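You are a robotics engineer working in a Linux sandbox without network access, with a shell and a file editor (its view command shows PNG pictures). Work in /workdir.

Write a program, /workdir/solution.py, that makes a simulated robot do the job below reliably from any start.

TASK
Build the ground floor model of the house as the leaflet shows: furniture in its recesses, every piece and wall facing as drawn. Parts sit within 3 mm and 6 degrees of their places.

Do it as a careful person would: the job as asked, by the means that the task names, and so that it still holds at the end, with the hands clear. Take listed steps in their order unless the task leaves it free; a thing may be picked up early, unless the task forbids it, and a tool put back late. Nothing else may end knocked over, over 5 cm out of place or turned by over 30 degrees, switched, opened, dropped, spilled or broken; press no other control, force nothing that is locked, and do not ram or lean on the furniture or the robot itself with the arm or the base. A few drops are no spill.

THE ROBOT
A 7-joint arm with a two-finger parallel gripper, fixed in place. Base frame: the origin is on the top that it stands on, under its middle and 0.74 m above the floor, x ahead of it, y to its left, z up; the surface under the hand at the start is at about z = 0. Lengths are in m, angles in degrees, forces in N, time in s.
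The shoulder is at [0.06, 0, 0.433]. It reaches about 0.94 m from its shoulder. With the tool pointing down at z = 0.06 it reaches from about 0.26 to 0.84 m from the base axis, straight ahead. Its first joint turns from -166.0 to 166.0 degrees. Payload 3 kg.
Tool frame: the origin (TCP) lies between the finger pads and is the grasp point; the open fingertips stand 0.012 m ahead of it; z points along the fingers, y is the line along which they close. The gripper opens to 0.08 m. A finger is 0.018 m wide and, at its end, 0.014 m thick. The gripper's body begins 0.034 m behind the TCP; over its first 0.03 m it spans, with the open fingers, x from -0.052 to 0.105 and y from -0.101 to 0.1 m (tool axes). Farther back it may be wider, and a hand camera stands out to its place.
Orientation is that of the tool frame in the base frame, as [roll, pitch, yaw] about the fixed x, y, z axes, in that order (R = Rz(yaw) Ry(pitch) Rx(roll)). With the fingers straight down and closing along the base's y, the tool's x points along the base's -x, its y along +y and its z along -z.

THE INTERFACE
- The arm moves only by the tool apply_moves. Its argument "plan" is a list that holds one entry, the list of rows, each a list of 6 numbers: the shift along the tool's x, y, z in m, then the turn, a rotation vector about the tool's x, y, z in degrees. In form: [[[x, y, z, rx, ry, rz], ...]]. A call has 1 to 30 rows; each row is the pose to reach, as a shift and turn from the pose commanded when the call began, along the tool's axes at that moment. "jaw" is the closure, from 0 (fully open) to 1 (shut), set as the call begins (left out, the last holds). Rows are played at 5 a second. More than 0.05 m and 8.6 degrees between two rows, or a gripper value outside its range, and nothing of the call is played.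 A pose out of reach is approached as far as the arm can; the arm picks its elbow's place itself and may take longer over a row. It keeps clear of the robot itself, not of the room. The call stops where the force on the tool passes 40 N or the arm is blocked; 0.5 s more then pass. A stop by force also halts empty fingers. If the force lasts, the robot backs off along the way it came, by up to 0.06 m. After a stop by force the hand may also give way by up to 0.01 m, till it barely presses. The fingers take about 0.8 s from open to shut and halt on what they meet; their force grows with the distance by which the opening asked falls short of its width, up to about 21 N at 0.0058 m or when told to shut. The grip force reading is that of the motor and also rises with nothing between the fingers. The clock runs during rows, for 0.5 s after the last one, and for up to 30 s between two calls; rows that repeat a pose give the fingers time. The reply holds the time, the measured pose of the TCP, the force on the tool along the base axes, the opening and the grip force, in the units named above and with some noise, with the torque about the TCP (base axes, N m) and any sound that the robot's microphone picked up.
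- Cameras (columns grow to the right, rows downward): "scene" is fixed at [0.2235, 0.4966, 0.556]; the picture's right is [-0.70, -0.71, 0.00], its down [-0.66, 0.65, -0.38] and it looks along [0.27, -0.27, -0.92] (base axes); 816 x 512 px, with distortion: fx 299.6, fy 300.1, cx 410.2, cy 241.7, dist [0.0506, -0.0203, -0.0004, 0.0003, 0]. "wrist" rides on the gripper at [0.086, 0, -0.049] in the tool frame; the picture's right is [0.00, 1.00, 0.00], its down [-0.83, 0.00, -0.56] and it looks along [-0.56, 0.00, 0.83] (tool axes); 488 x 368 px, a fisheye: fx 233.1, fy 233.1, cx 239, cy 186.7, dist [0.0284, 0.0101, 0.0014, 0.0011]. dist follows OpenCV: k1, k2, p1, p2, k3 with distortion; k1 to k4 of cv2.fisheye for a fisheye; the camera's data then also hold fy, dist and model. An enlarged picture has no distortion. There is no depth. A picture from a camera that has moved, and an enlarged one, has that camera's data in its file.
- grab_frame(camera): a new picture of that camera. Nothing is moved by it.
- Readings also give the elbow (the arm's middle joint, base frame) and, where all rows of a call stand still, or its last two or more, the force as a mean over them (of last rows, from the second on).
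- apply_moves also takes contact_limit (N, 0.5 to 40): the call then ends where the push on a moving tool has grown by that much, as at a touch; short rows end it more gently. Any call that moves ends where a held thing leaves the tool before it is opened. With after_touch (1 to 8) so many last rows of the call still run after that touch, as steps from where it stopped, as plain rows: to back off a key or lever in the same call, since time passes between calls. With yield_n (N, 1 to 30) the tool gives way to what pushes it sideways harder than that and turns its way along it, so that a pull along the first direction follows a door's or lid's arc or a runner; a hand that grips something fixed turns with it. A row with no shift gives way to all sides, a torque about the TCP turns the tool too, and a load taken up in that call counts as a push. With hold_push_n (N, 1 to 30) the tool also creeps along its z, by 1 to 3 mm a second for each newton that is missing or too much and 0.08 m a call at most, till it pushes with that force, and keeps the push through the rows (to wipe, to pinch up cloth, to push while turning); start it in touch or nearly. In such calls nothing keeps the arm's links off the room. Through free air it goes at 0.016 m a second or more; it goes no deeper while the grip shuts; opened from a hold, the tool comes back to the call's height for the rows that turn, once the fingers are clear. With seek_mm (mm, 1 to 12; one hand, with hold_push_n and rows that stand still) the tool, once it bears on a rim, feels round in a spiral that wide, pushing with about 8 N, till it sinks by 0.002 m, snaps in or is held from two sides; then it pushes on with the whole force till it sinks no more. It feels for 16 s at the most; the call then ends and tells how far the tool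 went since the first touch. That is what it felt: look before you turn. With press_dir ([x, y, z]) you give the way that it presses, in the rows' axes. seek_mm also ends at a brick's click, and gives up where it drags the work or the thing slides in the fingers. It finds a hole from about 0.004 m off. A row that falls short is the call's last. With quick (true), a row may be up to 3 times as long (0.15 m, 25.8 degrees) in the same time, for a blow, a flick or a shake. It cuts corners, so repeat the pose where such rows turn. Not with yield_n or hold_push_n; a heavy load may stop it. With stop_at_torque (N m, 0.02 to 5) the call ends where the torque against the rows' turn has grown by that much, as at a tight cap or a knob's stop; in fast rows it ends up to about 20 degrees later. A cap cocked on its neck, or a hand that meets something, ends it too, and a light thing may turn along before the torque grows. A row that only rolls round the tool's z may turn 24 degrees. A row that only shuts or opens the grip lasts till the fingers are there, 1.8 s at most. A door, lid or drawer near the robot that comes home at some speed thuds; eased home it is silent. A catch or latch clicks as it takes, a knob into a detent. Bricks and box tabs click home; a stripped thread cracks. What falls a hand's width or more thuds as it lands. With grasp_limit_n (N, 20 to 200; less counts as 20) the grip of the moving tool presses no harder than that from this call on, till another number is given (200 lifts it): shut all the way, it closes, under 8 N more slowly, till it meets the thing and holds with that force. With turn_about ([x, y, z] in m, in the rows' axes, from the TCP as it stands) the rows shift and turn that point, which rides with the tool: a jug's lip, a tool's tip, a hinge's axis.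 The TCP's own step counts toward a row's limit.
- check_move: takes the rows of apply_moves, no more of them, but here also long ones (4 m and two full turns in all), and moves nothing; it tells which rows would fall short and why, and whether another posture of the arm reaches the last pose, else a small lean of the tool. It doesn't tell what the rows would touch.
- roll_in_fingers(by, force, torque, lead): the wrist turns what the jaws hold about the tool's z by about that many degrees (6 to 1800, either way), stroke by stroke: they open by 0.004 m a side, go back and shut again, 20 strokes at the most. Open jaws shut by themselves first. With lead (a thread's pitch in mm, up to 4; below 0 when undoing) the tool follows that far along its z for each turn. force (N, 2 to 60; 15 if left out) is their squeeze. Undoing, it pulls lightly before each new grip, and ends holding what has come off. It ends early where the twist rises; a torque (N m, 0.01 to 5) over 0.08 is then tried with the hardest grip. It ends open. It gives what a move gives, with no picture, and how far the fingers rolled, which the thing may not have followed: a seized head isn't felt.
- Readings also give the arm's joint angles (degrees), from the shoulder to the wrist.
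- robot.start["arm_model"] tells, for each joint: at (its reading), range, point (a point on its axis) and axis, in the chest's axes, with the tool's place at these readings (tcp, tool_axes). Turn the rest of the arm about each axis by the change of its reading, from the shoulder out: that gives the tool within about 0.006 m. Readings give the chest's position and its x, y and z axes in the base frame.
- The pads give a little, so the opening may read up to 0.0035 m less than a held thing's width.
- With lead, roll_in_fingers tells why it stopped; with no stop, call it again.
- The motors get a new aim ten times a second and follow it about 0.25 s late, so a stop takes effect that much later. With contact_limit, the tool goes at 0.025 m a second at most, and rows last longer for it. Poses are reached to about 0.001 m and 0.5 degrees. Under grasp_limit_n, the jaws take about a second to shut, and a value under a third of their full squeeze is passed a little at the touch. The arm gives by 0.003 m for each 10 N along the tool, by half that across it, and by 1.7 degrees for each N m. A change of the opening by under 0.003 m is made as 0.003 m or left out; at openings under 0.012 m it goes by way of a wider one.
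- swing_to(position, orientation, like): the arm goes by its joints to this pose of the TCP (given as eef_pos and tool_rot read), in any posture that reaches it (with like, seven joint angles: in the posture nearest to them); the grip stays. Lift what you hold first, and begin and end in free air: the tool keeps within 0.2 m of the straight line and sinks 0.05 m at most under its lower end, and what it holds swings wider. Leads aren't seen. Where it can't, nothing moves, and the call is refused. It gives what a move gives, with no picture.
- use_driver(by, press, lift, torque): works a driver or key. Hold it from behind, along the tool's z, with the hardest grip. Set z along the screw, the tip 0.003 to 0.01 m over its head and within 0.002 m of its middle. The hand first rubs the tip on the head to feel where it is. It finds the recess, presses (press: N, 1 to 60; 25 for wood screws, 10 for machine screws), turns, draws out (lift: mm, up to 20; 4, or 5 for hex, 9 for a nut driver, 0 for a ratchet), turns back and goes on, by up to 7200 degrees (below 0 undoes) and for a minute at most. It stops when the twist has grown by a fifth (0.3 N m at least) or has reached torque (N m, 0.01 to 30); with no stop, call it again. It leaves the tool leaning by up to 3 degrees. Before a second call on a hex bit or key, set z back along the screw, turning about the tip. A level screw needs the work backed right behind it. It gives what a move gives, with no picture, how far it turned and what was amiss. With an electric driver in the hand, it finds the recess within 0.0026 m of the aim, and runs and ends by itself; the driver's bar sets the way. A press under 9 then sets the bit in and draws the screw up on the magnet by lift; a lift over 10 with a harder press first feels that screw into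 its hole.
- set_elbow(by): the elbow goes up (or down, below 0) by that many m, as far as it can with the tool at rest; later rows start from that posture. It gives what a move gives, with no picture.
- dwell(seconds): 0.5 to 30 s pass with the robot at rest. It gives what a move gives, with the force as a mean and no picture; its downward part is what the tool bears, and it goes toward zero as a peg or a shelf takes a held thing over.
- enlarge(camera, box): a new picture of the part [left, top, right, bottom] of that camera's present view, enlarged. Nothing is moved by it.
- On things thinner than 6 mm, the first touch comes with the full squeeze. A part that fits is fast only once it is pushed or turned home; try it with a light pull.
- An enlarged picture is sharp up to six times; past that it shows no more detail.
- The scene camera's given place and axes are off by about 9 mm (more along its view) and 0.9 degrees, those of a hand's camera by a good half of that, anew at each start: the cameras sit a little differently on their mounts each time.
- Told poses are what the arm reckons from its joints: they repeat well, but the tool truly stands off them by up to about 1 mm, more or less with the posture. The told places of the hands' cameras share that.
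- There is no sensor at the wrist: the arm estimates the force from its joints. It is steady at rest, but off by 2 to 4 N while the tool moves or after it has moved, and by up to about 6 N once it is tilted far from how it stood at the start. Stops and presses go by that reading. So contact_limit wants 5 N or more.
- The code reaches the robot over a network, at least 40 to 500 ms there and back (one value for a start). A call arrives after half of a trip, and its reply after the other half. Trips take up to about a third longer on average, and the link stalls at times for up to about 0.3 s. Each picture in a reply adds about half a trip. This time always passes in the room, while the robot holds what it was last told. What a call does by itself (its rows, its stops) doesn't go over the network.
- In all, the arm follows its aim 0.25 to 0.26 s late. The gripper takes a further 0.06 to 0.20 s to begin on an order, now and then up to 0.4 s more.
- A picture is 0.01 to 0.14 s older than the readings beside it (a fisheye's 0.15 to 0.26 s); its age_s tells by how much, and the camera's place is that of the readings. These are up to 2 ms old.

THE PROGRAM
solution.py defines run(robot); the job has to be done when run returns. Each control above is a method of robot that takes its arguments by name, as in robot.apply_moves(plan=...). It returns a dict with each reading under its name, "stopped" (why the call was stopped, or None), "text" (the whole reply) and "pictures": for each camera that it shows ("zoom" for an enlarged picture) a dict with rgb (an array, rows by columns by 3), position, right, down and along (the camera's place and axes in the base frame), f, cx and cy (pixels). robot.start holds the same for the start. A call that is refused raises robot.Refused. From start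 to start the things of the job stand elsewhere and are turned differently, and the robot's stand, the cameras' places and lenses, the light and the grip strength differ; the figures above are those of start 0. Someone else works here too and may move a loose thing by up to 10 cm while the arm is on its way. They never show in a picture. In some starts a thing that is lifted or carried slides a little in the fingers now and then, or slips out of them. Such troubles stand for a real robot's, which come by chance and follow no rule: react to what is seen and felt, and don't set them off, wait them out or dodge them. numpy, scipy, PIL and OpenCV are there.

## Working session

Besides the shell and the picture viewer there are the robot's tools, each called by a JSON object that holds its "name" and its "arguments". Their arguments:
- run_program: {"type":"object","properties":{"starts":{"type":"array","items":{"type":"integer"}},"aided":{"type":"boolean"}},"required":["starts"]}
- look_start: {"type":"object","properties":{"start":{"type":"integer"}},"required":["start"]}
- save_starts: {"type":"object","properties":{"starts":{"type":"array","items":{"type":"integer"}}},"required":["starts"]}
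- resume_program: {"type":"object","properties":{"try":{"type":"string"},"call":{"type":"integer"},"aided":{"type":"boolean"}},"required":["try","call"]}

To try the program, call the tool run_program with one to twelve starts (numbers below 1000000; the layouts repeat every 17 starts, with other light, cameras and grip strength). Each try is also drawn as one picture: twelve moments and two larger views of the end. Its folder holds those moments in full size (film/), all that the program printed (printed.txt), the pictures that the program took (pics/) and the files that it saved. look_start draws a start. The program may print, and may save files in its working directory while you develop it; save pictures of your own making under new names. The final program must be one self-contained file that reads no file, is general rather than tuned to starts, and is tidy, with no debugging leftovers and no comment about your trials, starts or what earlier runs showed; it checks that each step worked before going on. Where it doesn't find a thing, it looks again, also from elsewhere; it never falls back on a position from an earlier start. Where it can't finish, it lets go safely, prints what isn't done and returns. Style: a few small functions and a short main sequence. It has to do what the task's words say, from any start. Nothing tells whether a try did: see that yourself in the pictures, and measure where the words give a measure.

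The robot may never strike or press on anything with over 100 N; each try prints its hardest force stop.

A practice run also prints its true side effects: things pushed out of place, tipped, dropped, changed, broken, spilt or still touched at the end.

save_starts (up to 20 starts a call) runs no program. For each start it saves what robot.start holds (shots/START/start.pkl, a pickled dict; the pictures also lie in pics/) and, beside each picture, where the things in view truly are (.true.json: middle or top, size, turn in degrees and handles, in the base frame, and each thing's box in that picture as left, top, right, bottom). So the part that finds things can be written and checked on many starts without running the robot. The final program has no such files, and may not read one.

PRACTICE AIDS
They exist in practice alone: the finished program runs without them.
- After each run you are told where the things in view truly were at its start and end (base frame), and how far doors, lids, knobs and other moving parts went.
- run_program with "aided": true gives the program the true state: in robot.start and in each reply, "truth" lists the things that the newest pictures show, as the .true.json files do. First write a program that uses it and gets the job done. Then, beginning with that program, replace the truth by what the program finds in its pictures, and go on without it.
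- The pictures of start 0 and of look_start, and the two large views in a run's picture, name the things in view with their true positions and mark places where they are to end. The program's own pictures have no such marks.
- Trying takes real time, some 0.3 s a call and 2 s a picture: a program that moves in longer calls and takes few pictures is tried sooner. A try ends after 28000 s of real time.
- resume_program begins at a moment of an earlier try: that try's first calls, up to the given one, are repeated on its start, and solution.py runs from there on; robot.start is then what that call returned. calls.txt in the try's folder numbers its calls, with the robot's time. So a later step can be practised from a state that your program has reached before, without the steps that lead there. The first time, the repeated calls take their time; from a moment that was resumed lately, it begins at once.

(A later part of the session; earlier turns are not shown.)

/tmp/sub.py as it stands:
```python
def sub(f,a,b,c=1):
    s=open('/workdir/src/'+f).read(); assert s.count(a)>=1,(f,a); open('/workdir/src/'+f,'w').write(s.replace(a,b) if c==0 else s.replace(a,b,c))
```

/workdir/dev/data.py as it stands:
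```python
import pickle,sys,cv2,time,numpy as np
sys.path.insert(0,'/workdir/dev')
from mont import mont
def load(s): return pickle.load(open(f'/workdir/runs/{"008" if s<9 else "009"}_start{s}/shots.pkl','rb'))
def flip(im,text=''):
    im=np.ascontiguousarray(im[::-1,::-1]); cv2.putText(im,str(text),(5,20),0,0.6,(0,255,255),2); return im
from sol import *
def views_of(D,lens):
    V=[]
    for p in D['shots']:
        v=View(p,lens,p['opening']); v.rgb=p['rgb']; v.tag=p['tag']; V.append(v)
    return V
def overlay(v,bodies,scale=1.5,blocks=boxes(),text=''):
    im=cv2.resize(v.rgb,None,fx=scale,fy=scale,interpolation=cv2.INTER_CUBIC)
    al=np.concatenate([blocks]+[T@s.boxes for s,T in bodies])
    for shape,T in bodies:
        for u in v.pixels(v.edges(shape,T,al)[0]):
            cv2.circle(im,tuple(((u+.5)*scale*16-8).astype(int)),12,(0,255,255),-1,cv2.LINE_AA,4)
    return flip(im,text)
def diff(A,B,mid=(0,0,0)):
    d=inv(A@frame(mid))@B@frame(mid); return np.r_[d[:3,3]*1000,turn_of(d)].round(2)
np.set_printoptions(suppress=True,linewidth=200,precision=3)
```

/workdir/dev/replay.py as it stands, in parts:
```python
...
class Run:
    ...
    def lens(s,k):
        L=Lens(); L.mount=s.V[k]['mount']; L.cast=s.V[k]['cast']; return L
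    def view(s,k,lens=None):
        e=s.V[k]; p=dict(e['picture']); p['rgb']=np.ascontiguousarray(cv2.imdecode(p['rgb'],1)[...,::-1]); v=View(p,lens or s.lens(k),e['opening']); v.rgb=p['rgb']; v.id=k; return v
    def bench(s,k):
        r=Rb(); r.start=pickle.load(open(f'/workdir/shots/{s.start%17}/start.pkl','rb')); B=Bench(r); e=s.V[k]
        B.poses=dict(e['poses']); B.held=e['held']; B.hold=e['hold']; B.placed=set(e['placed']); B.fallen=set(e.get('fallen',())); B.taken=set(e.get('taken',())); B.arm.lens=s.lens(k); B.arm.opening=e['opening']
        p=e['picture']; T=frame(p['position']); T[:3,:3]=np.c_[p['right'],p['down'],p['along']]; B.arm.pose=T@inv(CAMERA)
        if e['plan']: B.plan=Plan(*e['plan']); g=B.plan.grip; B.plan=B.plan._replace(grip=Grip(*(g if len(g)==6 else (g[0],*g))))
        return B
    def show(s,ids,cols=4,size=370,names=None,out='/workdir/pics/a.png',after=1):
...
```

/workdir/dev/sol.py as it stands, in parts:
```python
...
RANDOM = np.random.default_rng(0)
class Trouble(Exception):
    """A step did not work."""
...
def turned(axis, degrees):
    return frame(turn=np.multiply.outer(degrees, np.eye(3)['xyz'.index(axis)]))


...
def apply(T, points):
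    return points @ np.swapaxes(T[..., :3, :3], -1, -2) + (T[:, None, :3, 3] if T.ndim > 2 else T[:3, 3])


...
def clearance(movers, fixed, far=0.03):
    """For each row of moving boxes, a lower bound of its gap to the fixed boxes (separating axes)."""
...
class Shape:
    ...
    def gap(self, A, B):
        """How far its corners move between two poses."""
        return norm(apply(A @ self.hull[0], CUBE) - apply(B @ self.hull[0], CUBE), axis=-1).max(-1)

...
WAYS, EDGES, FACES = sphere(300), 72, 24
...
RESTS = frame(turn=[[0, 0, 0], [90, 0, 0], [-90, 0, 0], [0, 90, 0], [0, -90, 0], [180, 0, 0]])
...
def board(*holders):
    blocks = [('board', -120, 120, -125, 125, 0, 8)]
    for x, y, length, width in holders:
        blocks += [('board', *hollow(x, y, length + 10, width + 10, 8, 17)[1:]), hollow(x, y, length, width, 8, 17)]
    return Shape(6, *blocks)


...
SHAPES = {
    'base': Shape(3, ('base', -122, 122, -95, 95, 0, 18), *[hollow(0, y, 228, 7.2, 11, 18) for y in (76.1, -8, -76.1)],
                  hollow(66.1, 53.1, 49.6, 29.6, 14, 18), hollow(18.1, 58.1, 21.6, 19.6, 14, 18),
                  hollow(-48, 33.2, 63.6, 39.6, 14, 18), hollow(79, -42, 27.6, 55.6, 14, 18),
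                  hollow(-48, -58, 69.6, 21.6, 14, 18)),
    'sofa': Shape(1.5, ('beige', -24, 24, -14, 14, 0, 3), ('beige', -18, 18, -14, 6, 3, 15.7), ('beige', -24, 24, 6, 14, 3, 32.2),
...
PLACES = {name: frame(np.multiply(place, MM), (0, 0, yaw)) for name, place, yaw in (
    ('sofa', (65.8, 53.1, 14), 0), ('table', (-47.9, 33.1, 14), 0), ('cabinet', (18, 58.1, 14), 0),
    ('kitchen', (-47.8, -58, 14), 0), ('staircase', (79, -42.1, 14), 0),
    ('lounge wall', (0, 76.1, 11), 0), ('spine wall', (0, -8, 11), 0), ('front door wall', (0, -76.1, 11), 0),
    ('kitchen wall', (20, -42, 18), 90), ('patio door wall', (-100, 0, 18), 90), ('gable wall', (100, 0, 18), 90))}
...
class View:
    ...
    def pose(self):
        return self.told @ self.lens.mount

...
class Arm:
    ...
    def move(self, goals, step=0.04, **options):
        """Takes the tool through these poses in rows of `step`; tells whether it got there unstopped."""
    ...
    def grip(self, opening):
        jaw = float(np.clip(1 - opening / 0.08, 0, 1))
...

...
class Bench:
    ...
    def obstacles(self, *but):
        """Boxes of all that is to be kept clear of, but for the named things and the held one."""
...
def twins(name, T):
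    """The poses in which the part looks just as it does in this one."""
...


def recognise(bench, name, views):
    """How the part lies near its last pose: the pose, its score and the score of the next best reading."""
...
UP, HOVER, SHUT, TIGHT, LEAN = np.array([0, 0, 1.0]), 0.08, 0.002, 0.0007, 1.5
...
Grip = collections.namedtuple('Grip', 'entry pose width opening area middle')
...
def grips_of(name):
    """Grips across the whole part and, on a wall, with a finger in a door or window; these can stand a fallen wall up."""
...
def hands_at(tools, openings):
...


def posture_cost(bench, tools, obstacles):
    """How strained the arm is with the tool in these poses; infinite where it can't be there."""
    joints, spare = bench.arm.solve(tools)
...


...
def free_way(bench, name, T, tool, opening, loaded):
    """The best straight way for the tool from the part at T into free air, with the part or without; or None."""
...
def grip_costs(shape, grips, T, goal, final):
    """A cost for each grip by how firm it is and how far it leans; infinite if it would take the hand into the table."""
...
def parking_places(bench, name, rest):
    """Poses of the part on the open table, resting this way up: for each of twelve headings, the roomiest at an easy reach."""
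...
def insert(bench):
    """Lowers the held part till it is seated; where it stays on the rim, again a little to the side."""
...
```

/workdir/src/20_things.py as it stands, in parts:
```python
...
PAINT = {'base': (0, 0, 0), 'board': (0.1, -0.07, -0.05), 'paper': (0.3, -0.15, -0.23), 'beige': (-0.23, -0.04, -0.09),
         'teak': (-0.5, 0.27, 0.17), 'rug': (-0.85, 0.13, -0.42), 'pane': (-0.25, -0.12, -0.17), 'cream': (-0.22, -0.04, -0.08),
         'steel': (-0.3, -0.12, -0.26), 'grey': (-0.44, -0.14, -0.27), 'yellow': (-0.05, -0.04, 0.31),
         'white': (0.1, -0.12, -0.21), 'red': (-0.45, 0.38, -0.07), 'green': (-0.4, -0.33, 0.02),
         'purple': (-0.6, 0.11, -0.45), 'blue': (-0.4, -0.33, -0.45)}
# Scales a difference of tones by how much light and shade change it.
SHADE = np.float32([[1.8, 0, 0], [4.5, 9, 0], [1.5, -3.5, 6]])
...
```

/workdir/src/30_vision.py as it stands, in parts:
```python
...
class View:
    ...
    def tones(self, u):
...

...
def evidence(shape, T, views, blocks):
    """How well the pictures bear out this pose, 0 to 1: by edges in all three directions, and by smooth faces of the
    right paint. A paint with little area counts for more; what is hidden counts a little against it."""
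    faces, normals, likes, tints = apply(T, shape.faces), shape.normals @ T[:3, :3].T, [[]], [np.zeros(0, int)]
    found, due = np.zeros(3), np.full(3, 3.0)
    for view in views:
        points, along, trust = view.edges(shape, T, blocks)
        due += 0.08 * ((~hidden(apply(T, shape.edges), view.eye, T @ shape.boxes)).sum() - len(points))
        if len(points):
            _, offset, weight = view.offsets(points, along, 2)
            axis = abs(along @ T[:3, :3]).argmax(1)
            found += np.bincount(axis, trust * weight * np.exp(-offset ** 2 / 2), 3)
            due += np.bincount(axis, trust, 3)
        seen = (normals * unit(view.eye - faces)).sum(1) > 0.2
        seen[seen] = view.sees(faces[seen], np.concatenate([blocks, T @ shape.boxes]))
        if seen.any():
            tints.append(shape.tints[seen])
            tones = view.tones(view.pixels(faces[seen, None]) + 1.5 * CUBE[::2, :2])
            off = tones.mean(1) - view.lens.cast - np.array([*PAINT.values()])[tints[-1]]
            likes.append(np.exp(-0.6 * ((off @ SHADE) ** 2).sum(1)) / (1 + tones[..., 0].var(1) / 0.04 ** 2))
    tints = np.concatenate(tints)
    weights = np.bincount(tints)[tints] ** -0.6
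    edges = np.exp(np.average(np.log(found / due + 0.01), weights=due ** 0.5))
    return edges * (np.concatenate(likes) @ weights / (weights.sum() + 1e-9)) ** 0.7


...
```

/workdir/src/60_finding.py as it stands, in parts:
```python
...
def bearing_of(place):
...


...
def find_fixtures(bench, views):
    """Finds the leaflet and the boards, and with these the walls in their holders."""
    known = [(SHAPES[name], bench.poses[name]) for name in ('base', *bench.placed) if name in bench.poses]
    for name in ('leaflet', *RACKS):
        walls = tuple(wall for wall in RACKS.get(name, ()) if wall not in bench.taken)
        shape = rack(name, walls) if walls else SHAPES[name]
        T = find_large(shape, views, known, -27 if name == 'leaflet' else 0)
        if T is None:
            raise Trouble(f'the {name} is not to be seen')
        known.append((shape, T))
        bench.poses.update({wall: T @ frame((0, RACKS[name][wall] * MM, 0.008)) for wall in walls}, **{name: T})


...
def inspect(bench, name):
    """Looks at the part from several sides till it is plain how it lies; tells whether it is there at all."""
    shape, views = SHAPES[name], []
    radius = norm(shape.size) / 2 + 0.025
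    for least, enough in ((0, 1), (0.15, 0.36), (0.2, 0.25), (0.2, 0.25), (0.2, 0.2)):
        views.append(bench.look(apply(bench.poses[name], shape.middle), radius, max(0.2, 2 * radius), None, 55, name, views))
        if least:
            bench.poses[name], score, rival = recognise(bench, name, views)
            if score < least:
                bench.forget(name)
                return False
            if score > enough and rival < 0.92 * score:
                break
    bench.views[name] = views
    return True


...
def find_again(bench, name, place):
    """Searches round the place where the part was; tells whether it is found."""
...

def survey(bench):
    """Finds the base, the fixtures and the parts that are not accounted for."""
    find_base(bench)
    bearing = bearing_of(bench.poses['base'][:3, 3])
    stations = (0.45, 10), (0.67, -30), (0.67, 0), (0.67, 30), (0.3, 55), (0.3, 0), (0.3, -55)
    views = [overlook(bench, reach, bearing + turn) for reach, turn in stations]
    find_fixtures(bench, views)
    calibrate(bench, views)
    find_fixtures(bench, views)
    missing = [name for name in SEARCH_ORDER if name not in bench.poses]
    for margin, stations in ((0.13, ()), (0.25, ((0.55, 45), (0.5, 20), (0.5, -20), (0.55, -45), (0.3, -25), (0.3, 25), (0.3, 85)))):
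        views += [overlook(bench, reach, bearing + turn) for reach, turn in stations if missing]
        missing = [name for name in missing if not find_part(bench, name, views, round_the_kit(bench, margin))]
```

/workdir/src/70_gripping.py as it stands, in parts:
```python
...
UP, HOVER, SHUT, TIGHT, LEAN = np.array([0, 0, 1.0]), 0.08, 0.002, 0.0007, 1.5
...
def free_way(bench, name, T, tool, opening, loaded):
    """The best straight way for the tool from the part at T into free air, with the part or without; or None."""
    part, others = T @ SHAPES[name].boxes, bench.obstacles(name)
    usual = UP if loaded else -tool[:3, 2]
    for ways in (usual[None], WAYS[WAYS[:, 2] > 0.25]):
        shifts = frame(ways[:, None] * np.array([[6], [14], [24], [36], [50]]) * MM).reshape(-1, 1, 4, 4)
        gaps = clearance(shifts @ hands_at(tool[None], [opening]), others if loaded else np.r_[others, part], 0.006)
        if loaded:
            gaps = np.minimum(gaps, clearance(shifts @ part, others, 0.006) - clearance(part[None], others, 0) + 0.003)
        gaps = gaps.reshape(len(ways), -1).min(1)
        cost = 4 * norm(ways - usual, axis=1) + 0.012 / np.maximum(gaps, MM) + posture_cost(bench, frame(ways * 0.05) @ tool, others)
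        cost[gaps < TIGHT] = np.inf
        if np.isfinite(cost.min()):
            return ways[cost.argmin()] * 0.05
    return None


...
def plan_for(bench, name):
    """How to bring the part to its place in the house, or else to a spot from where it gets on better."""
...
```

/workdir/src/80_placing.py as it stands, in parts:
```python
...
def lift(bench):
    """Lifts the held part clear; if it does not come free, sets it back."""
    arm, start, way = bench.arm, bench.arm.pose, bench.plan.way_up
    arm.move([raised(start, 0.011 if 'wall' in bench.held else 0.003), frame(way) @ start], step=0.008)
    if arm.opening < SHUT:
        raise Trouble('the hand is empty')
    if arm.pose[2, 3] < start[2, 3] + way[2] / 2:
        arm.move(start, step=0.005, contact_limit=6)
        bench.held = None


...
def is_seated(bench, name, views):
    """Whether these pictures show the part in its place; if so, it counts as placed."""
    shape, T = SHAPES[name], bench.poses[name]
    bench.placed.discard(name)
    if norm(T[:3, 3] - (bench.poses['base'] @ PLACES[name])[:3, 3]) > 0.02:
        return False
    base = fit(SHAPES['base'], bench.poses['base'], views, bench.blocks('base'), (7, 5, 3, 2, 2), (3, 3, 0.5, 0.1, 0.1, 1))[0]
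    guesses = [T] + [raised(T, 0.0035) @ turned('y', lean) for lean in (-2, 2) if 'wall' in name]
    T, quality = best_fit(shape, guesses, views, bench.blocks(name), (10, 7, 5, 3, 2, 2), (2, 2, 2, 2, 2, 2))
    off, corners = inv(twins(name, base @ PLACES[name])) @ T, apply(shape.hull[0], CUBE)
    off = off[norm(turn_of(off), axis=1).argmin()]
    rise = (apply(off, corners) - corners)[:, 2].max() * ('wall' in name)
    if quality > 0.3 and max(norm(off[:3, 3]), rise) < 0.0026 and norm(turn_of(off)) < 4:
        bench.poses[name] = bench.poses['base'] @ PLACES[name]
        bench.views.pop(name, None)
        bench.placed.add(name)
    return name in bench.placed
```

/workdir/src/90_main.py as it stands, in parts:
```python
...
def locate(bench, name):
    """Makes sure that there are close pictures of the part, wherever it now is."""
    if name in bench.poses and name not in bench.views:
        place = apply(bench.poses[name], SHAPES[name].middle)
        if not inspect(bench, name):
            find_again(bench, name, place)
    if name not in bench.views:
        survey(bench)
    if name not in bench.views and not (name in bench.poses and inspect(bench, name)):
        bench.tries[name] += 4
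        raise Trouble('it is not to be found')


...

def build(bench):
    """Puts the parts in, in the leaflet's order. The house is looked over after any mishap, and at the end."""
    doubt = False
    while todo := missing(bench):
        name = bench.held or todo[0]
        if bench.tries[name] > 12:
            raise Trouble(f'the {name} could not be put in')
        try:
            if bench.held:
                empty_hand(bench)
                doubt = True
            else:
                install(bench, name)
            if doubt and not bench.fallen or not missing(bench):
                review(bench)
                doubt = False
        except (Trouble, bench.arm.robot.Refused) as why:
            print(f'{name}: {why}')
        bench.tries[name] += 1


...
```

```bash
cd /workdir && cat /tmp/r1.py; echo ------; cat /tmp/r2.py; echo -----; cat /tmp/r3.py; ls -la /tmp/rec*.pkl; echo ----; cat dev/replay.py; cat dev/hook_log.py dev/hook_drop.py
```

```text
import sys; sys.path.insert(0,'/workdir/dev')
from replay import *
def parts(shape,T,views,blocks):
    faces,normals=apply(T,shape.faces),shape.normals@T[:3,:3].T
    found,due=np.zeros(3),np.full(3,3.); rows=[np.zeros((0,7))]
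    for view in views:
        points,along,trust=view.edges(shape,T,blocks)
        due+=0.08*((~hidden(apply(T,shape.edges),view.eye,T@shape.boxes)).sum()-len(points))
        if len(points):
            _,offset,weight=view.offsets(points,along,2); axis=abs(along@T[:3,:3]).argmax(1)
            found+=np.bincount(axis,trust*weight*np.exp(-offset**2/2),3); due+=np.bincount(axis,trust,3)
        seen=(normals*unit(view.eye-faces)).sum(1)>.2
        seen[seen]=view.sees(faces[seen],np.concatenate([blocks,T@shape.boxes]))
        if seen.any():
            tones=view.tones(view.pixels(faces[seen,None])+1.5*CUBE[::2,:2])
            off=tones.mean(1)-view.lens.cast-np.array([*PAINT.values()])[shape.tints[seen]]
            rows.append(np.c_[off,tones[...,0].var(1),normals[seen,2],shape.tints[seen],faces[seen,2]])
    return np.exp(np.average(np.log(found/due+.01),weights=due**.5)),np.float32(np.vstack(rows))
out=[]
for d in sorted(glob.glob('runs/02[0-4]*'))[int(sys.argv[1])::2]:
    try: R=Run(d[5:])
    except Exception: continue
    for m in re.finditer(r'recognise (.*?) \[([\d, ]+)\] ([\d.]+) ([\d.]+) \[(.*?)\]',R.text):
        n=m[1]; ids=[int(x) for x in m[2].split(',')]; sc=float(m[3]); k=ids[-1]
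        if len(ids)>3 or (R.start==28 and k>118): continue
        B=R.bench(k); vs=[R.view(i) for i in ids]; nxt=R.V[min(k+1,len(R.V)-1)]['poses']; mid=np.array(m[5].split(),float)*MM
        if n in nxt and norm(apply(nxt[n],SHAPES[n].middle)-mid)<.0003: T=nxt[n]
        else: T=recognise(B,n,vs)[0]
        e,rows=parts(SHAPES[n],T,vs,B.blocks(n)); out.append((d[5:],n,ids,sc,T,e,rows))
pickle.dump(out,open(f'/tmp/rec{sys.argv[1]}.pkl','wb'))
------
import sys; sys.path.insert(0,'/workdir/dev')
from replay import *
D=pickle.load(open('/tmp/rec0.pkl','rb'))+pickle.load(open('/tmp/rec1.pkl','rb'))
print(len(D))
A=np.vstack([r[6][::5] for r in D if r[3]>.2])
for i,p in enumerate(PAINT):
    a=A[A[:,5]==i]
    if len(a)>200: print('%-7s'%p,'top',np.median(a[a[:,4]>.7,:3],0).round(2) if (a[:,4]>.7).any() else '','side',np.median(a[abs(a[:,4])<.3,:3],0).round(2),'sd side',a[abs(a[:,4])<.3,:3].std(0).round(2))
for r in sorted(D,key=lambda r:r[3]):
    if r[3]<.24: print(r[0],r[1],r[2],'sc %.2f e %.2f'%(r[3],r[5]))
-----
import sys; sys.path.insert(0,'/workdir/dev')
from replay import *
D=pickle.load(open('/tmp/rec0.pkl','rb'))+pickle.load(open('/tmp/rec1.pkl','rb'))
false=np.array([r[3]<.145 or (r[0]=='024_start8' and r[2][0]==17) for r in D]); odd=np.array([r[0]=='024_start15' and r[2][0]==140 for r in D])
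def score(r,light,kind,k,S=SHADE,p=.7):
    a=r[6]; off=a[:,:3]-light*(np.array([-.15,.05,.04])+np.outer(a[:,4],[.4,-.09,-.09])); d=((off@S)**2).sum(1)
    like=(np.exp(-k*d) if kind=='g' else 1/(1+k*d))/(1+a[:,3]/.04**2); t=a[:,5].astype(int); w=np.bincount(t)[t]**-.6
    return r[5]*(like@w/(w.sum()+1e-9))**p
for args in ((0,'g',.6),(1,'g',.6),(1,'g',.4),(1,'c',1),(1,'c',.6),(1,'c',2)):
    s=np.array([score(r,*args) for r in D]); tr=s[~false&~odd]
    print(args,'true',np.percentile(tr,[0,1,5,25,50]).round(2),'false top',np.sort(s[false])[::-1][:6].round(2),'worst true',[(D[i][1],D[i][0][4:]) for i in np.flatnonzero(~false&~odd)[np.argsort(tr)[:3]]])
-rw-r--r-- 1 agent agent 14077480 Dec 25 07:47 /tmp/rec0.pkl
-rw-r--r-- 1 agent agent 18868972 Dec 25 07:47 /tmp/rec1.pkl
----
import sys,re,glob; sys.path.insert(0,'/workdir/dev')
from data import *
import sol
class Rb: pass
class Run:
    def __init__(s,name):
        s.dir=sorted(glob.glob(f'/workdir/runs/{name}*'))[0]; s.L=pickle.load(open(s.dir+'/log.pkl','rb')); s.V=s.L['views']; s.text=open(s.dir+'/log.txt').read()
        s.start=int(s.dir.split('start')[1].split('_')[0])
    def lens(s,k):
        L=Lens(); L.mount=s.V[k]['mount']; L.cast=s.V[k]['cast']; return L
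    def view(s,k,lens=None):
        e=s.V[k]; p=dict(e['picture']); p['rgb']=np.ascontiguousarray(cv2.imdecode(p['rgb'],1)[...,::-1]); v=View(p,lens or s.lens(k),e['opening']); v.rgb=p['rgb']; v.id=k; return v
    def bench(s,k):
        r=Rb(); r.start=pickle.load(open(f'/workdir/shots/{s.start%17}/start.pkl','rb')); B=Bench(r); e=s.V[k]
        B.poses=dict(e['poses']); B.held=e['held']; B.hold=e['hold']; B.placed=set(e['placed']); B.fallen=set(e.get('fallen',())); B.taken=set(e.get('taken',())); B.arm.lens=s.lens(k); B.arm.opening=e['opening']
        p=e['picture']; T=frame(p['position']); T[:3,:3]=np.c_[p['right'],p['down'],p['along']]; B.arm.pose=T@inv(CAMERA)
        if e['plan']: B.plan=Plan(*e['plan']); g=B.plan.grip; B.plan=B.plan._replace(grip=Grip(*(g if len(g)==6 else (g[0],*g))))
        return B
    def show(s,ids,cols=4,size=370,names=None,out='/workdir/pics/a.png',after=1):
        ims=[]
        for k in ids:
            v=s.view(k); e=s.V[min(k+after,len(s.V)-1)]; P=dict(e['poses']); h=s.V[k]['held']
            if h and e['held']==h: P[h]=v.told@inv(CAMERA)@e['hold']
            ims.append(cv2.resize(overlay(v,[(SHAPES[n],T) for n,T in P.items() if names is None or n in names],1.5,text=f"{k} {s.V[k]['why']}"),(size,size),interpolation=cv2.INTER_AREA))
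        ims+=[ims[0]*0]*(-len(ims)%cols)
        cv2.imwrite(out,np.vstack([np.hstack(ims[i:i+cols]) for i in range(0,len(ims),cols)])[...,::-1])


# ======== development hook
import pickle, time, sys, traceback, re, resource
np.set_printoptions(suppress=True, linewidth=200, precision=2)
LOG = dict(views=[], events=[])
_G = globals(); _B = [None]; _TR = [None]; _F = open('log.txt', 'w')
def log(*a): print(*a, file=_F, flush=True)
def dd(A, B):
    d = inv(A) @ B; return np.r_[d[:3, 3] * 1000, turn_of(d)].round(1)
def _name(shape): return next((n for n, s in SHAPES.items() if s is shape), 'rack')
_vi = View.__init__
def _view(self, picture, lens, opening):
    _vi(self, picture, lens, opening); self.id = len(LOG['views'])
    p = dict(picture); p['rgb'] = cv2.imencode('.jpg', picture['rgb'][..., ::-1], [1, 97])[1]; b = _B[0]
    LOG['views'].append(dict(picture=p, opening=opening, mount=lens.mount.copy(), cast=lens.cast.copy(), poses=dict(b.poses), held=b.held, hold=b.hold, plan=b.plan and b.plan.grip and tuple(b.plan._replace(grip=tuple(b.plan.grip))), placed=set(b.placed), fallen=set(b.fallen), taken=set(b.taken), truth=_TR[0], why=sys._getframe(3).f_code.co_name))
View.__init__ = _view
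_bi = Bench.__init__
def _bench(self, robot): _B[0] = self; _bi(self, robot)
Bench.__init__ = _bench
def wrap(name, after=None, before=None):
    f = _G[name]
    def g(*a, **k):
        if before: before(*a, **k)
        t = time.process_time()
        try: r = f(*a, **k)
        except Trouble as e:
            log('  !!', name, e); raise
        if after: after(r, time.process_time() - t, *a, **k)
        return r
    _G[name] = g
def _fit(r, t, shape, T, views, *a, **k):
    who = sys._getframe(2).f_code.co_name.replace('fit_held', 'sight')
    if who in ('approach', 'sight', 'is_seated', 'review'): log('    fit', who, _name(shape), 'v', [v.id for v in views], 'q %.2f' % r[1], dd(T, r[0]))
wrap('fit', _fit)
wrap('recognise', lambda r, t, b, n, v: log('  recognise', n, [x.id for x in v], '%.2f %.2f' % r[1:], (apply(r[0], SHAPES[n].middle) * 1000).round(1), 'yaw %.1f tilt %.1f' % (heading_of(r[0]), np.degrees(np.arccos(min(1, r[0][2, 2]))))))
wrap('find_large', lambda r, t, s, *a: log('  large', _name(s), None if r is None else ((r[:3, 3] * 1000).round(1), round(heading_of(r), 1))))
wrap('calibrate', lambda r, t, b, v: log('  mount', dd(np.eye(4), b.arm.lens.mount), 'cast', b.arm.lens.cast, 'base', dd(np.eye(4), b.poses['base'])))
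def _tilt(T): return round(np.degrees(np.arccos(np.clip(-T[2, 2], -1, 1))))
wrap('plan_for', lambda p, t, b, n: log('  plan', n, 'NONE') if not p.grip else log('  plan', n, 'final' if p.final else 'PARK', 'c%.1f' % p.cost, 'tilt', _tilt(b.poses[n] @ p.grip.pose), _tilt(b.poses['base'] @ p.goal @ p.grip.pose), 'w%.1f o%.1f a%d' % (p.grip.width * 1e3, p.grip.opening * 1e3, p.grip.area * 1e6), (p.grip.pose[:3, 3] * 1e3).round(), 'in', (p.way_in * 1e3).round(), 'up', (p.way_up * 1e3).round(), '%.0fs' % t))
wrap('install', lambda r, t, b, n: log('==', n, r, 'cpu %.0f' % t), lambda b, n: log('>>', n, 'call', _N[0], 'real %.0f' % (time.time() - _T0)))
wrap('is_seated', lambda r, t, b, n, v: log('  seated', r) if n in b.taken else None)
wrap('steer', lambda r, t, b, g, p: log('    steer', dd(g @ b.hold @ frame(p), b.arm.pose @ b.hold @ frame(p))))
for _n in ('check', 'take', 'put', 'locate', 'survey', 'empty_hand', 'make_room'): wrap(_n)
wrap('review', lambda r, t, b: log('  review: missing', missing(b)))
wrap('find_again', lambda r, t, b, n, p: log('  find_again', n, r, (p * 1e3).round(), 'cpu %.0f' % t))
_N = [0]; _T0 = time.time(); CAP = 3600
class Spy:
    def __init__(self, robot): self.r = robot; self.start = robot.start; self.Refused = robot.Refused
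    def __getattr__(self, n):
        f = getattr(self.r, n)
        def g(**k):
            if time.time() - _T0 > CAP: raise RuntimeError('dev time cap')
            r = f(**k); _N[0] += 1; b = _B[0]; _TR[0] = r.get('truth', _TR[0])
            if n not in ('enlarge', 'check_move'):
                opts = {a: v for a, v in k.items() if a not in ('plan', 'position', 'orientation', 'like')}
                tail = ' '.join(l for l in r['text'].split('\n') if not re.match(r'(time|eef_pos|tool_rot|force|mean force|ft_torque|grip_width|finger_force|joint|elbow|chest)', l)).replace('the force on the tool changed by as much as was asked; the commanded pose now lies on the row\'s line, as far along as the tool got', 'touch').strip(); tail = re.sub(r'stops so far: \d+, the hardest at \d+ N ?', '', tail); odd = r.get('stopped') or tail
                if odd or (n == 'apply_moves' and opts):
                    rel = dd(b.poses['base'] @ b.plan.goal, reading(r) @ b.arm.trim @ b.hold) if b.held else ''
                    log('    #%d' % _N[0], n, opts, 'F', r.get('force'), 'w%.1f' % (r['grip_width'] * 1e3), rel, tail[:90], '' if tail else r.get('stopped') or '')
                LOG['events'].append((_N[0], n, opts, r['text']))
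            return r
        return g
_run = run
def run(robot):
    t = time.time()
    try: _run(Spy(robot))
    except Exception: log(traceback.format_exc()); print(traceback.format_exc()[-600:])
    finally:
        log('real %.0f cpu %.0f mem %d' % (time.time() - t, time.process_time(), resource.getrusage(0).ru_maxrss // 1024))
        pickle.dump(LOG, open('log.pkl', 'wb'))
def _bf(r, t, shape, G, views, *a, **k):
    who = sys._getframe(2).f_code.co_name
    if who in ('fit_held', 'is_seated', 'review'): log('    fit best', who, _name(shape), 'v', [v.id for v in views], 'q %.2f' % r[1], dd(G[len(G) // 2 if who == 'fit_held' else 0], r[0]))
wrap('best_fit', _bf)


# ======== development hook: lets parts go on the way, to practise the recovery
_R = np.random.default_rng(); _dropped = set()
DROP = [_R.choice(list(RACKS['long board'])), _R.choice(list(RACKS['cross board']))]
_travel = Bench.travel
def _dropping(self, goal):
    if self.held in DROP and self.held not in _dropped and self.plan.final:
        joints, spare = self.arm.solve(goal[None]); way = self.route(joints[0])
        if way is not None:
            _dropped.add(self.held); k = min(len(way), int(_R.uniform(0.05, 1.15) * len(way)) + 1)
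            self.arm.move(self.arm.links(way[:k])[0], step=0.048)
            log('  INJECT', self.held, k, len(way), (self.arm.pose[:3, 3] * 1e3).round())
            self.arm.grip(self.arm.opening + 0.02); self.arm.grip(0)
            raise Trouble('the arm was stopped on its way')
    return _travel(self, goal)
Bench.travel = _dropping
CAP = 3300
```

```bash
cd /workdir && python3 /tmp/r3.py && dev/lg 024_start5 200 | tail -60
```

```text
(0, 'g', 0.6) true [0.16 0.17 0.22 0.31 0.36] false top [0.21 0.19 0.16 0.16 0.14 0.13] worst true [('patio door wall', 'start1'), ('patio door wall', 'start1'), ('patio door wall', 'start1')]
(1, 'g', 0.6) true [0.22 0.23 0.25 0.34 0.4 ] false top [0.27 0.2  0.16 0.15 0.15 0.13] worst true [('patio door wall', 'start1'), ('patio door wall', 'start1'), ('patio door wall', 'start1')]
(1, 'g', 0.4) true [0.27 0.28 0.31 0.37 0.42] false top [0.34 0.25 0.19 0.16 0.16 0.16] worst true [('table', 'start28'), ('patio door wall', 'start45'), ('sofa', 'start31')]
(1, 'c', 1) true [0.22 0.24 0.26 0.33 0.38] false top [0.28 0.21 0.16 0.15 0.15 0.14] worst true [('table', 'start28'), ('patio door wall', 'start45'), ('patio door wall', 'start45')]
(1, 'c', 0.6) true [0.26 0.28 0.31 0.36 0.41] false top [0.34 0.25 0.2  0.17 0.16 0.16] worst true [('table', 'start28'), ('sofa', 'start31'), ('patio door wall', 'start45')]
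(1, 'c', 2) true [0.17 0.18 0.2  0.28 0.32] false top [0.21 0.15 0.13 0.13 0.12 0.11] worst true [('patio door wall', 'start1'), ('patio door wall', 'start1'), ('table', 'start28')]
  recognise spine wall [76, 77] 0.58 0.41 [304.6 574.   34.6] yaw -92.7 tilt 58.7
  seated False
  plan spine wall NONE
  !! make_room there is no way to take hold of it
  !! install there is no way to take hold of it
>> spine wall call 367 real 1494
  recognise spine wall [78, 79] 0.57 0.42 [304.6 574.5  34.8] yaw -92.7 tilt 58.7
  seated False
  plan spine wall NONE
  !! make_room there is no way to take hold of it
  !! install there is no way to take hold of it
>> spine wall call 375 real 1551
  recognise spine wall [80, 81] 0.59 0.43 [304.7 574.3  34.8] yaw -92.7 tilt 58.7
  seated False
  plan spine wall NONE
  !! make_room there is no way to take hold of it
  !! install there is no way to take hold of it
>> spine wall call 383 real 1610
  recognise spine wall [82, 83] 0.59 0.43 [304.6 574.3  35. ] yaw -92.7 tilt 58.7
  seated False
  plan spine wall NONE
  !! make_room there is no way to take hold of it
  !! install there is no way to take hold of it
>> spine wall call 391 real 1669
  recognise spine wall [84, 85] 0.58 0.42 [304.6 574.3  34.8] yaw -92.7 tilt 58.7
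  seated False
  plan spine wall NONE
  !! make_room there is no way to take hold of it
  !! install there is no way to take hold of it
>> spine wall call 399 real 1723
  recognise spine wall [86, 87] 0.58 0.42 [304.6 574.4  34.8] yaw -92.7 tilt 58.7
  seated False
  plan spine wall NONE
  !! make_room there is no way to take hold of it
  !! install there is no way to take hold of it
>> spine wall call 407 real 1786
  recognise spine wall [88, 89] 0.58 0.43 [304.7 574.2  34.8] yaw -92.7 tilt 58.7
  seated False
  plan spine wall NONE
  !! make_room there is no way to take hold of it
  !! install there is no way to take hold of it
>> spine wall call 415 real 1848
  recognise spine wall [90, 91] 0.59 0.43 [304.6 574.4  34.8] yaw -92.7 tilt 58.7
  seated False
  plan spine wall NONE
  !! make_room there is no way to take hold of it
  !! install there is no way to take hold of it
>> spine wall call 423 real 1911
  recognise spine wall [92, 93] 0.58 0.42 [304.8 574.2  34.9] yaw -92.7 tilt 58.7
  seated False
  plan spine wall NONE
  !! make_room there is no way to take hold of it
  !! install there is no way to take hold of it
>> spine wall call 431 real 1973
  recognise spine wall [94, 95] 0.57 0.42 [304.8 574.4  34.6] yaw -92.7 tilt 58.7
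  seated False
  plan spine wall NONE
  !! make_room there is no way to take hold of it
  !! install there is no way to take hold of it
real 2044 cpu 919 mem 402
```

```bash
cd /workdir && python3 - <<'E'
import sys; sys.path.insert(0,'/tmp')
from sub import sub
sub('30_vision.py',"""            off = tones.mean(1) - view.lens.cast - np.array([*PAINT.values()])[tints[-1]]
            likes.append(np.exp(-0.6 * ((off @ SHADE) ** 2).sum(1)) / (1 + tones[..., 0].var(1) / 0.04 ** 2))""",
"""            light = view.lens.cast + SIDE_LIGHT + normals[seen, 2:] * TOP_LIGHT
            off = tones.mean(1) - light - np.array([*PAINT.values()])[tints[-1]]
            likes.append(np.exp(-0.45 * ((off @ SHADE) ** 2).sum(1)) / (1 + tones[..., 0].var(1) / 0.04 ** 2))""")
sub('20_things.py',"""# Scales a difference""","""# How the tone of an upright face differs from its paint, and what is added to that on a face that is turned up.
SIDE_LIGHT, TOP_LIGHT = np.array([-0.15, 0.05, 0.04]), np.array([0.4, -0.09, -0.09])
# Scales a difference""")
sub('60_finding.py',"((0, 1), (0.15, 0.36), (0.2, 0.25), (0.2, 0.25), (0.2, 0.2))","((0, 1), (0.16, 0.39), (0.2, 0.28), (0.21, 0.28), (0.21, 0.21))")
E
./build log drop && python3 - <<'E'
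import sys; sys.path.insert(0,'/workdir/dev')
from replay import *
R=Run('024_start5'); R.show([76,77,78,79],cols=2,size=480)
E
dev/lg 024_start5 200 | grep -n -A14 INJECT | head -50
```

```text
85:  INJECT spine wall 14 28 [323. 557. 171.]
86-  !! put the arm was stopped on its way
87-  !! install the arm was stopped on its way
88-  recognise spine wall [68, 69] 0.46 0.35 [320.1 574.   47.2] yaw -93.7 tilt 13.9
89-  find_again spine wall True [323. 557. 171.] cpu 4
90->> spine wall call 329 real 847
91-  seated False
92-  plan spine wall NONE
93-  recognise front door wall [70, 71] 0.31 0.19 [295.8 714.3  40.4] yaw -80.9 tilt 5.4
94-  recognise front door wall [70, 71, 72] 0.31 0.21 [295.8 714.3  40.4] yaw -80.9 tilt 5.5
95-    #348 apply_moves {'contact_limit': 8} F [0.5, 0.5, 0.9] w23.0   
96-    #356 apply_moves {'contact_limit': 7} F [0.5, 0.5, 0.6] w5.6 [ 0.4  0.4 15.6  0.4  0.1  0.1]  
97-    #358 apply_moves {'contact_limit': 6} F [1.4, -0.4, 1.5] w5.4 [ 0.   0.2  0.1 -0.1  0.1  0.2] stopped in row 14: touch 
98-== spine wall None cpu 421
99->> spine wall call 360 real 1425
```

View /workdir/pics/a.png

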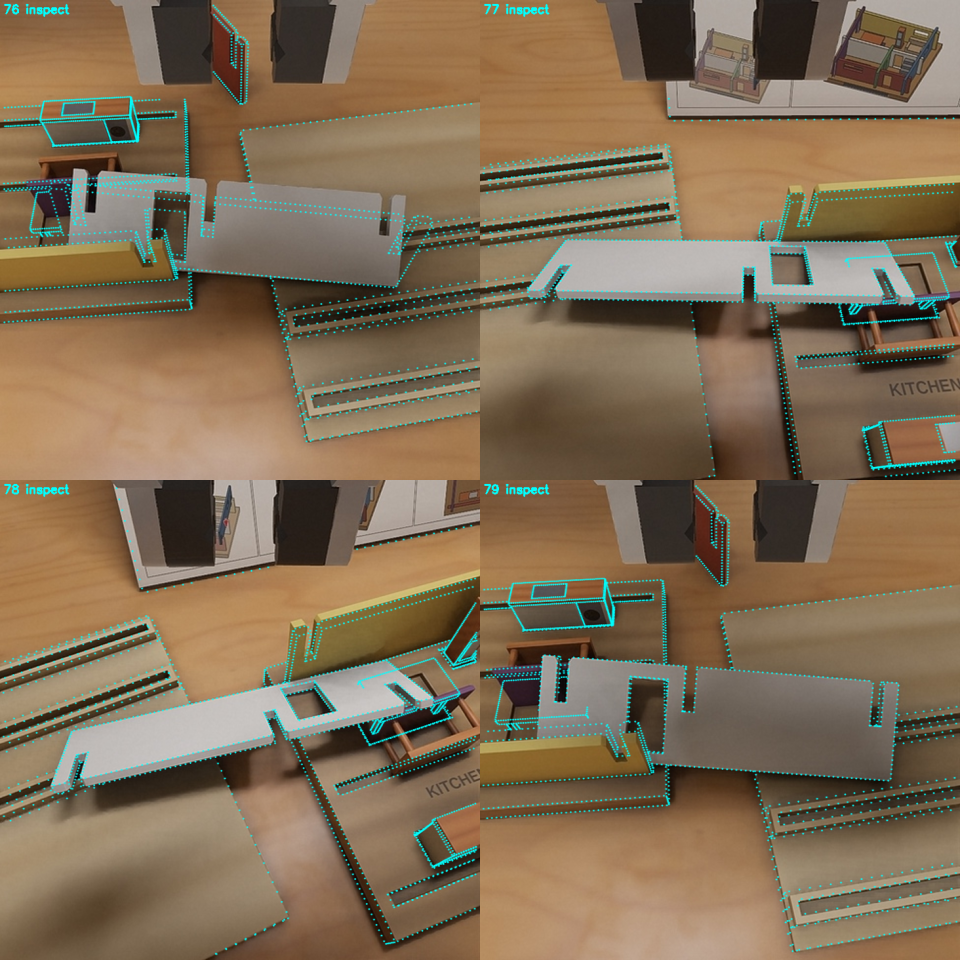

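```bash
cd /workdir && cat > /tmp/g1.py <<'E'
import sys,time; sys.path.insert(0,'/workdir/dev')
from replay import *
R=Run('024_start5'); 
for k in (70,80):
    B=R.bench(k); n='spine wall'; T=B.poses[n]; shape=SHAPES[n]; grips=grips_of(n)
    print(k,T.round(3),len(grips.width))
    for rest in RESTS[:3]:
        goals=parking_places(B,n,rest)
        cost=np.concatenate([grip_costs(shape, Grip(*(v[i:i+20000] for v in grips)),T,goals[0],False) for i in range(0,len(grips.width),20000)])
        ok=np.flatnonzero(np.isfinite(cost)); print('finite',len(ok))
        ok=ok[np.random.permutation(len(ok))[:8000]]
        g=clearance(hands_at(grips.entry[ok],grips.opening[ok]+.003),shape.boxes,.004); ok=ok[g>TIGHT]
        gaps=clearance(hands_at(T@grips.entry[ok],grips.opening[ok]),B.obstacles(n),.006); print(' self ok',len(ok),'clear',(gaps>TIGHT).sum())
        ok=ok[gaps>TIGHT]
        if len(ok):
            pc=posture_cost(B,T@grips.entry[ok],B.obstacles(n)); print(' posture',np.isfinite(pc).sum())
            ok=ok[np.isfinite(pc)]
            for i in ok[:6]:
                print('  ',(grips.pose[i,:3,3]*1e3).round(),grips.width[i].round(3),[free_way(B,n,T,T@grips.entry[i],grips.opening[i],l) for l in (False,True)])
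E
python3 /tmp/g1.py
```

```text
70 [[-0.064  0.972 -0.226  0.327]
 [-0.996 -0.047  0.08   0.571]
 [ 0.067  0.23   0.971  0.017]
 [ 0.     0.     0.     1.   ]] 260566
finite 39695
 self ok 3450 clear 998
 posture 833
   [86. -7. 42.] 0.055 [array([-0.042,  0.004,  0.026]), None]
   [96.  0. 58.] 0.006 [array([-0.011,  0.01 ,  0.048]), None]
   [ 0.  0. 68.] 0.006 [array([-0.011, -0.021,  0.044]), None]
   [120.   0.  54.] 0.006 [array([-0.009,  0.023,  0.044]), None]
   [90.  0. 68.] 0.006 [array([-0.011,  0.004,  0.049]), None]
   [60.  0. 68.] 0.006 [array([-0.007,  0.033,  0.036]), None]
finite 218
 self ok 217 clear 0
finite 9
 self ok 8 clear 0
80 [[-0.047  0.523 -0.851  0.331]
 [-0.997  0.035  0.076  0.572]
 [ 0.069  0.852  0.52   0.018]
 [ 0.     0.     0.     1.   ]] 260566
finite 1776
 self ok 840 clear 111
 posture 105
   [86. 11. 48.] 0.055 [array([-0.005,  0.004,  0.05 ]), None]
   [86. 13. 46.] 0.055 [array([-0.018,  0.004,  0.047]), None]
   [86. 10. 46.] 0.055 [array([-0.012,  0.004,  0.048]), None]
   [86. 11. 44.] 0.055 [array([-0.012,  0.004,  0.048]), None]
   [86. 11. 46.] 0.055 [array([-0.005,  0.004,  0.05 ]), None]
   [86. 13. 40.] 0.055 [array([0.008, 0.003, 0.049]), None]
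finite 1918
 self ok 1903 clear 184
 posture 112
   [86. 13. 48.] 0.055 [array([-0.005,  0.004,  0.05 ]), None]
   [-6. 13. 32.] 0.063 [array([0.026, 0.015, 0.04 ]), None]
   [86. 12. 44.] 0.055 [array([-0.018,  0.004,  0.047]), None]
   [18. 12. 32.] 0.063 [array([0.026, 0.008, 0.042]), None]
   [86. 13. 42.] 0.055 [array([0.014, 0.003, 0.048]), None]
   [42. 13. 58.] 0.009 [array([0.025, 0.003, 0.043]), None]
finite 0
 self ok 0 clear 0
```

```bash
cd /workdir && python3 - <<'E'
import sys; sys.path.insert(0,'/tmp')
from sub import sub
sub('70_gripping.py','''    """The best straight way for the tool from the part at T into free air, with the part or without; or None."""
    part, others = T @ SHAPES[name].boxes, bench.obstacles(name)
    usual = UP if loaded else -tool[:3, 2]
    for ways in (usual[None], WAYS[WAYS[:, 2] > 0.25]):
''','''    """The best straight way for the tool from the part at T into free air, with the part or without; or None.

    A fallen part may have shifted what lies round it, so in the end only the hand has to keep clear.
    """
    part, others = T @ SHAPES[name].boxes, bench.obstacles(name)
    usual, upward = (UP if loaded else -tool[:3, 2])[None], WAYS[WAYS[:, 2] > 0.25]
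    for ways, mind_load in [(usual, loaded), (upward, loaded)] + [(upward, False)] * (loaded and name in bench.fallen):
''')
sub('70_gripping.py','''        if loaded:
            gaps = np.minimum(gaps, clearance(shifts @ part''','''        if mind_load:
            gaps = np.minimum(gaps, clearance(shifts @ part''')
sub('80_placing.py','''    """Lifts the held part clear; if it does not come free, sets it back."""
    arm, start, way = bench.arm, bench.arm.pose, bench.plan.way_up
''','''    """Lifts the held part clear; if it does not come free, sets it back. A leaning wall would jam in its slot."""
    arm, way, T = bench.arm, bench.plan.way_up, bench.arm.pose @ bench.hold
    lean = np.degrees(np.arctan2(T[2, 1], T[2, 2]))
    if 'wall' in bench.held and 3 < abs(lean) < 15:
        arm.move(T @ turned('x', -lean) @ inv(bench.hold), step=0.004, contact_limit=8)
    start = arm.pose
''')
sub('60_finding.py','''        if T is None:
            raise Trouble(f'the {name} is not to be seen')
''','''        T = bench.poses.get(name) if T is None else T
        if T is None:
            raise Trouble(f'the {name} is not to be seen')
''')
sub('60_finding.py','''    bearing = bearing_of(bench.poses['base'][:3, 3])
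    stations''','''    bearing = bearing_of(bench.poses['base'][:3, 3]) + RANDOM.uniform(-4, 4)
    stations''')
sub('90_main.py','''    """Makes sure that there are close pictures of the part, wherever it now is."""
    if name in bench.poses and name not in bench.views:
        place = apply(bench.poses[name], SHAPES[name].middle)
        if not inspect(bench, name):
            find_again(bench, name, place)
    if name not in bench.views:
        survey(bench)
    if name not in bench.views and not (name in bench.poses and inspect(bench, name)):
        bench.tries[name] += 4
''','''    """Makes sure that there are close pictures of the part, wherever it now is. A wall may have gone with its board."""
    if name in bench.poses and name not in bench.views:
        place = apply(bench.poses[name], SHAPES[name].middle)
        if not inspect(bench, name) and (name in bench.taken or 'wall' not in name):
            find_again(bench, name, place)
    if name not in bench.views:
        survey(bench)
    if name not in bench.views and not (name in bench.poses and inspect(bench, name)):
        bench.taken.add(name)
        bench.fallen.add(name)
        bench.tries[name] += 2
''')
sub('90_main.py','''        survey(bench)
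        build(bench)''','''        build(bench)''')
E
./build log drop && cat > /tmp/g2.py <<'E'
import sys,time; sys.path.insert(0,'/workdir/dev')
from replay import *
R=Run('024_start5'); 
for k in (70,80):
    B=R.bench(k); n='spine wall'; t=time.time(); p=plan_for(B,n); print(p.cost,p.final,p.grip and (p.grip.pose[:3,3]*1e3).round(),p.way_in,p.way_up,time.time()-t)
E
python3 /tmp/g2.py
```

```text
6.521096253049201 True [24.  0. 56.] [-0.011  0.004  0.049] [0.   0.   0.05] 16.710415601730347
30.513934795170222 False [86. 11. 44.] [0.001 0.003 0.05 ] [0.   0.   0.05] 7.234466552734375
```

```bash
cd /workdir && python3 - <<'E'
import sys; sys.path.insert(0,'/tmp')
from sub import sub
sub('80_placing.py','''        bench.placed.add(name)
''','''        bench.placed.add(name)
        bench.fallen.discard(name)
''')
E
./build log drop; cat > /tmp/r4.py <<'E'
import sys; sys.path.insert(0,'/workdir/dev')
from replay import *
D=pickle.load(open(f'/tmp/rec{sys.argv[1]}.pkl','rb')); R=None; rows=[]
for d,n,ids,sc,T,e,_ in D:
    if 'wall' in n and sc>.25: continue
    if R is None or R.name!=d: R=Run(d); R.name=d
    B=R.bench(ids[-1]); vs=[R.view(i) for i in ids]
    P,s,r=recognise(B,n,vs); g=SHAPES[n].gap(twins(n,P),T).min()
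    rows.append((n,sc,s,r/max(s,1e-6),g))
    if g>.003 or r>.9*s or s<.27: print(d,n,ids,'old %.2f new %.2f rival %.2f gap %.0f'%(sc,s,r,g*1e3),flush=True)
for n in PLACES:
    a=np.array([r[1:] for r in rows if r[0]==n and r[1]>.16])
    if len(a): print(n,len(a),'score',np.percentile(a[:,1],[0,25,50]).round(2),'ratio',np.percentile(a[:,2],[50,90,100]).round(2))
E
(OMP_NUM_THREADS=1 timeout 560 python3 /tmp/r4.py 0 > /tmp/o0 2>&1 &  OMP_NUM_THREADS=1 timeout 560 python3 /tmp/r4.py 1 > /tmp/o1 2>&1; wait); cat /tmp/o0 /tmp/o1
```

```text
020_start19 cabinet [40, 41] old 0.03 new 0.03 rival 0.03 gap 14
020_start19 cabinet [52, 53] old 0.10 new 0.17 rival 0.15 gap 63
020_start23 staircase [14, 15] old 0.50 new 0.44 rival 0.40 gap 2
020_start23 cabinet [20, 21] old 0.42 new 0.43 rival 0.41 gap 0
020_start28 table [12, 13, 14] old 0.25 new 0.26 rival 0.09 gap 0
022_start50 cabinet [33, 34] old 0.33 new 0.35 rival 0.33 gap 0
024_start15 lounge wall [140, 141] old 0.20 new 0.24 rival 0.19 gap 0
024_start15 lounge wall [140, 141, 142] old 0.18 new 0.22 rival 0.20 gap 0
024_start15 lounge wall [145, 146] old 0.07 new 0.09 rival 0.09 gap 237
024_start15 lounge wall [147, 148] old 0.06 new 0.03 rival 0.03 gap 264
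024_start15 lounge wall [149, 150] old 0.12 new 0.15 rival 0.10 gap 12
024_start8 sofa [17, 18] old 0.17 new 0.22 rival 0.20 gap 101
024_start8 sofa [17, 18, 19] old 0.14 new 0.14 rival 0.14 gap 65
sofa 21 score [0.22 0.36 0.4 ] ratio [0.65 0.78 0.89]
table 16 score [0.26 0.37 0.4 ] ratio [0.07 0.31 0.41]
cabinet 28 score [0.34 0.4  0.42] ratio [0.69 0.89 0.95]
kitchen 12 score [0.36 0.4  0.43] ratio [0.74 0.8  0.81]
staircase 18 score [0.36 0.42 0.46] ratio [0.65 0.71 0.92]
lounge wall 2 score [0.22 0.23 0.23] ratio [0.84 0.89 0.9 ]
patio door wall 3 score [0.28 0.29 0.29] ratio [0.75 0.76 0.77]
021_start32 cabinet [20, 21] old 0.37 new 0.22 rival 0.20 gap 17
022_start45 kitchen [20, 21] old 0.35 new 0.30 rival 0.26 gap 4
022_start45 cabinet [23, 24] old 0.37 new 0.37 rival 0.34 gap 0
022_start45 sofa [29, 30] old 0.11 new 0.12 rival 0.11 gap 39
022_start45 sofa [31, 32] old 0.14 new 0.14 rival 0.14 gap 69
022_start45 sofa [33, 34] old 0.12 new 0.12 rival 0.11 gap 62
022_start45 patio door wall [126, 127, 128] old 0.24 new 0.27 rival 0.21 gap 0
022_start57 cabinet [20, 21] old 0.44 new 0.46 rival 0.41 gap 0
024_start1 patio door wall [102, 103] old 0.11 new 0.20 rival 0.14 gap 2
024_start1 patio door wall [104, 105] old 0.06 new 0.08 rival 0.08 gap 223
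024_start1 patio door wall [106, 107] old 0.05 new 0.05 rival 0.05 gap 178
024_start1 patio door wall [142, 143] old 0.04 new 0.05 rival 0.05 gap 48
024_start1 patio door wall [144, 145] old 0.06 new 0.06 rival 0.06 gap 34
024_start1 patio door wall [158, 159] old 0.16 new 0.27 rival 0.18 gap 0
024_start1 patio door wall [164, 165] old 0.06 new 0.07 rival 0.06 gap 1
024_start1 patio door wall [179, 180] old 0.03 new 0.09 rival 0.08 gap 184
024_start1 patio door wall [193, 194] old 0.16 new 0.27 rival 0.18 gap 0
024_start1 patio door wall [199, 200] old 0.05 new 0.06 rival 0.05 gap 2
024_start1 patio door wall [211, 212] old 0.10 new 0.29 rival 0.19 gap 7
024_start1 patio door wall [213, 214] old 0.05 new 0.11 rival 0.07 gap 41
024_start2 front door wall [90, 91] old 0.22 new 0.23 rival 0.20 gap 3
sofa 30 score [0.31 0.35 0.37] ratio [0.66 0.73 0.8 ]
table 20 score [0.3  0.36 0.39] ratio [0.07 0.45 0.55]
cabinet 18 score [0.22 0.37 0.4 ] ratio [0.67 0.9  0.92]
kitchen 17 score [0.3  0.39 0.47] ratio [0.68 0.8  0.86]
staircase 21 score [0.34 0.43 0.46] ratio [0.65 0.73 0.8 ]
front door wall 1 score [0.23 0.23 0.23] ratio [0.87 0.87 0.87]
patio door wall 23 score [0.27 0.28 0.29] ratio [0.71 0.73 0.77]
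```

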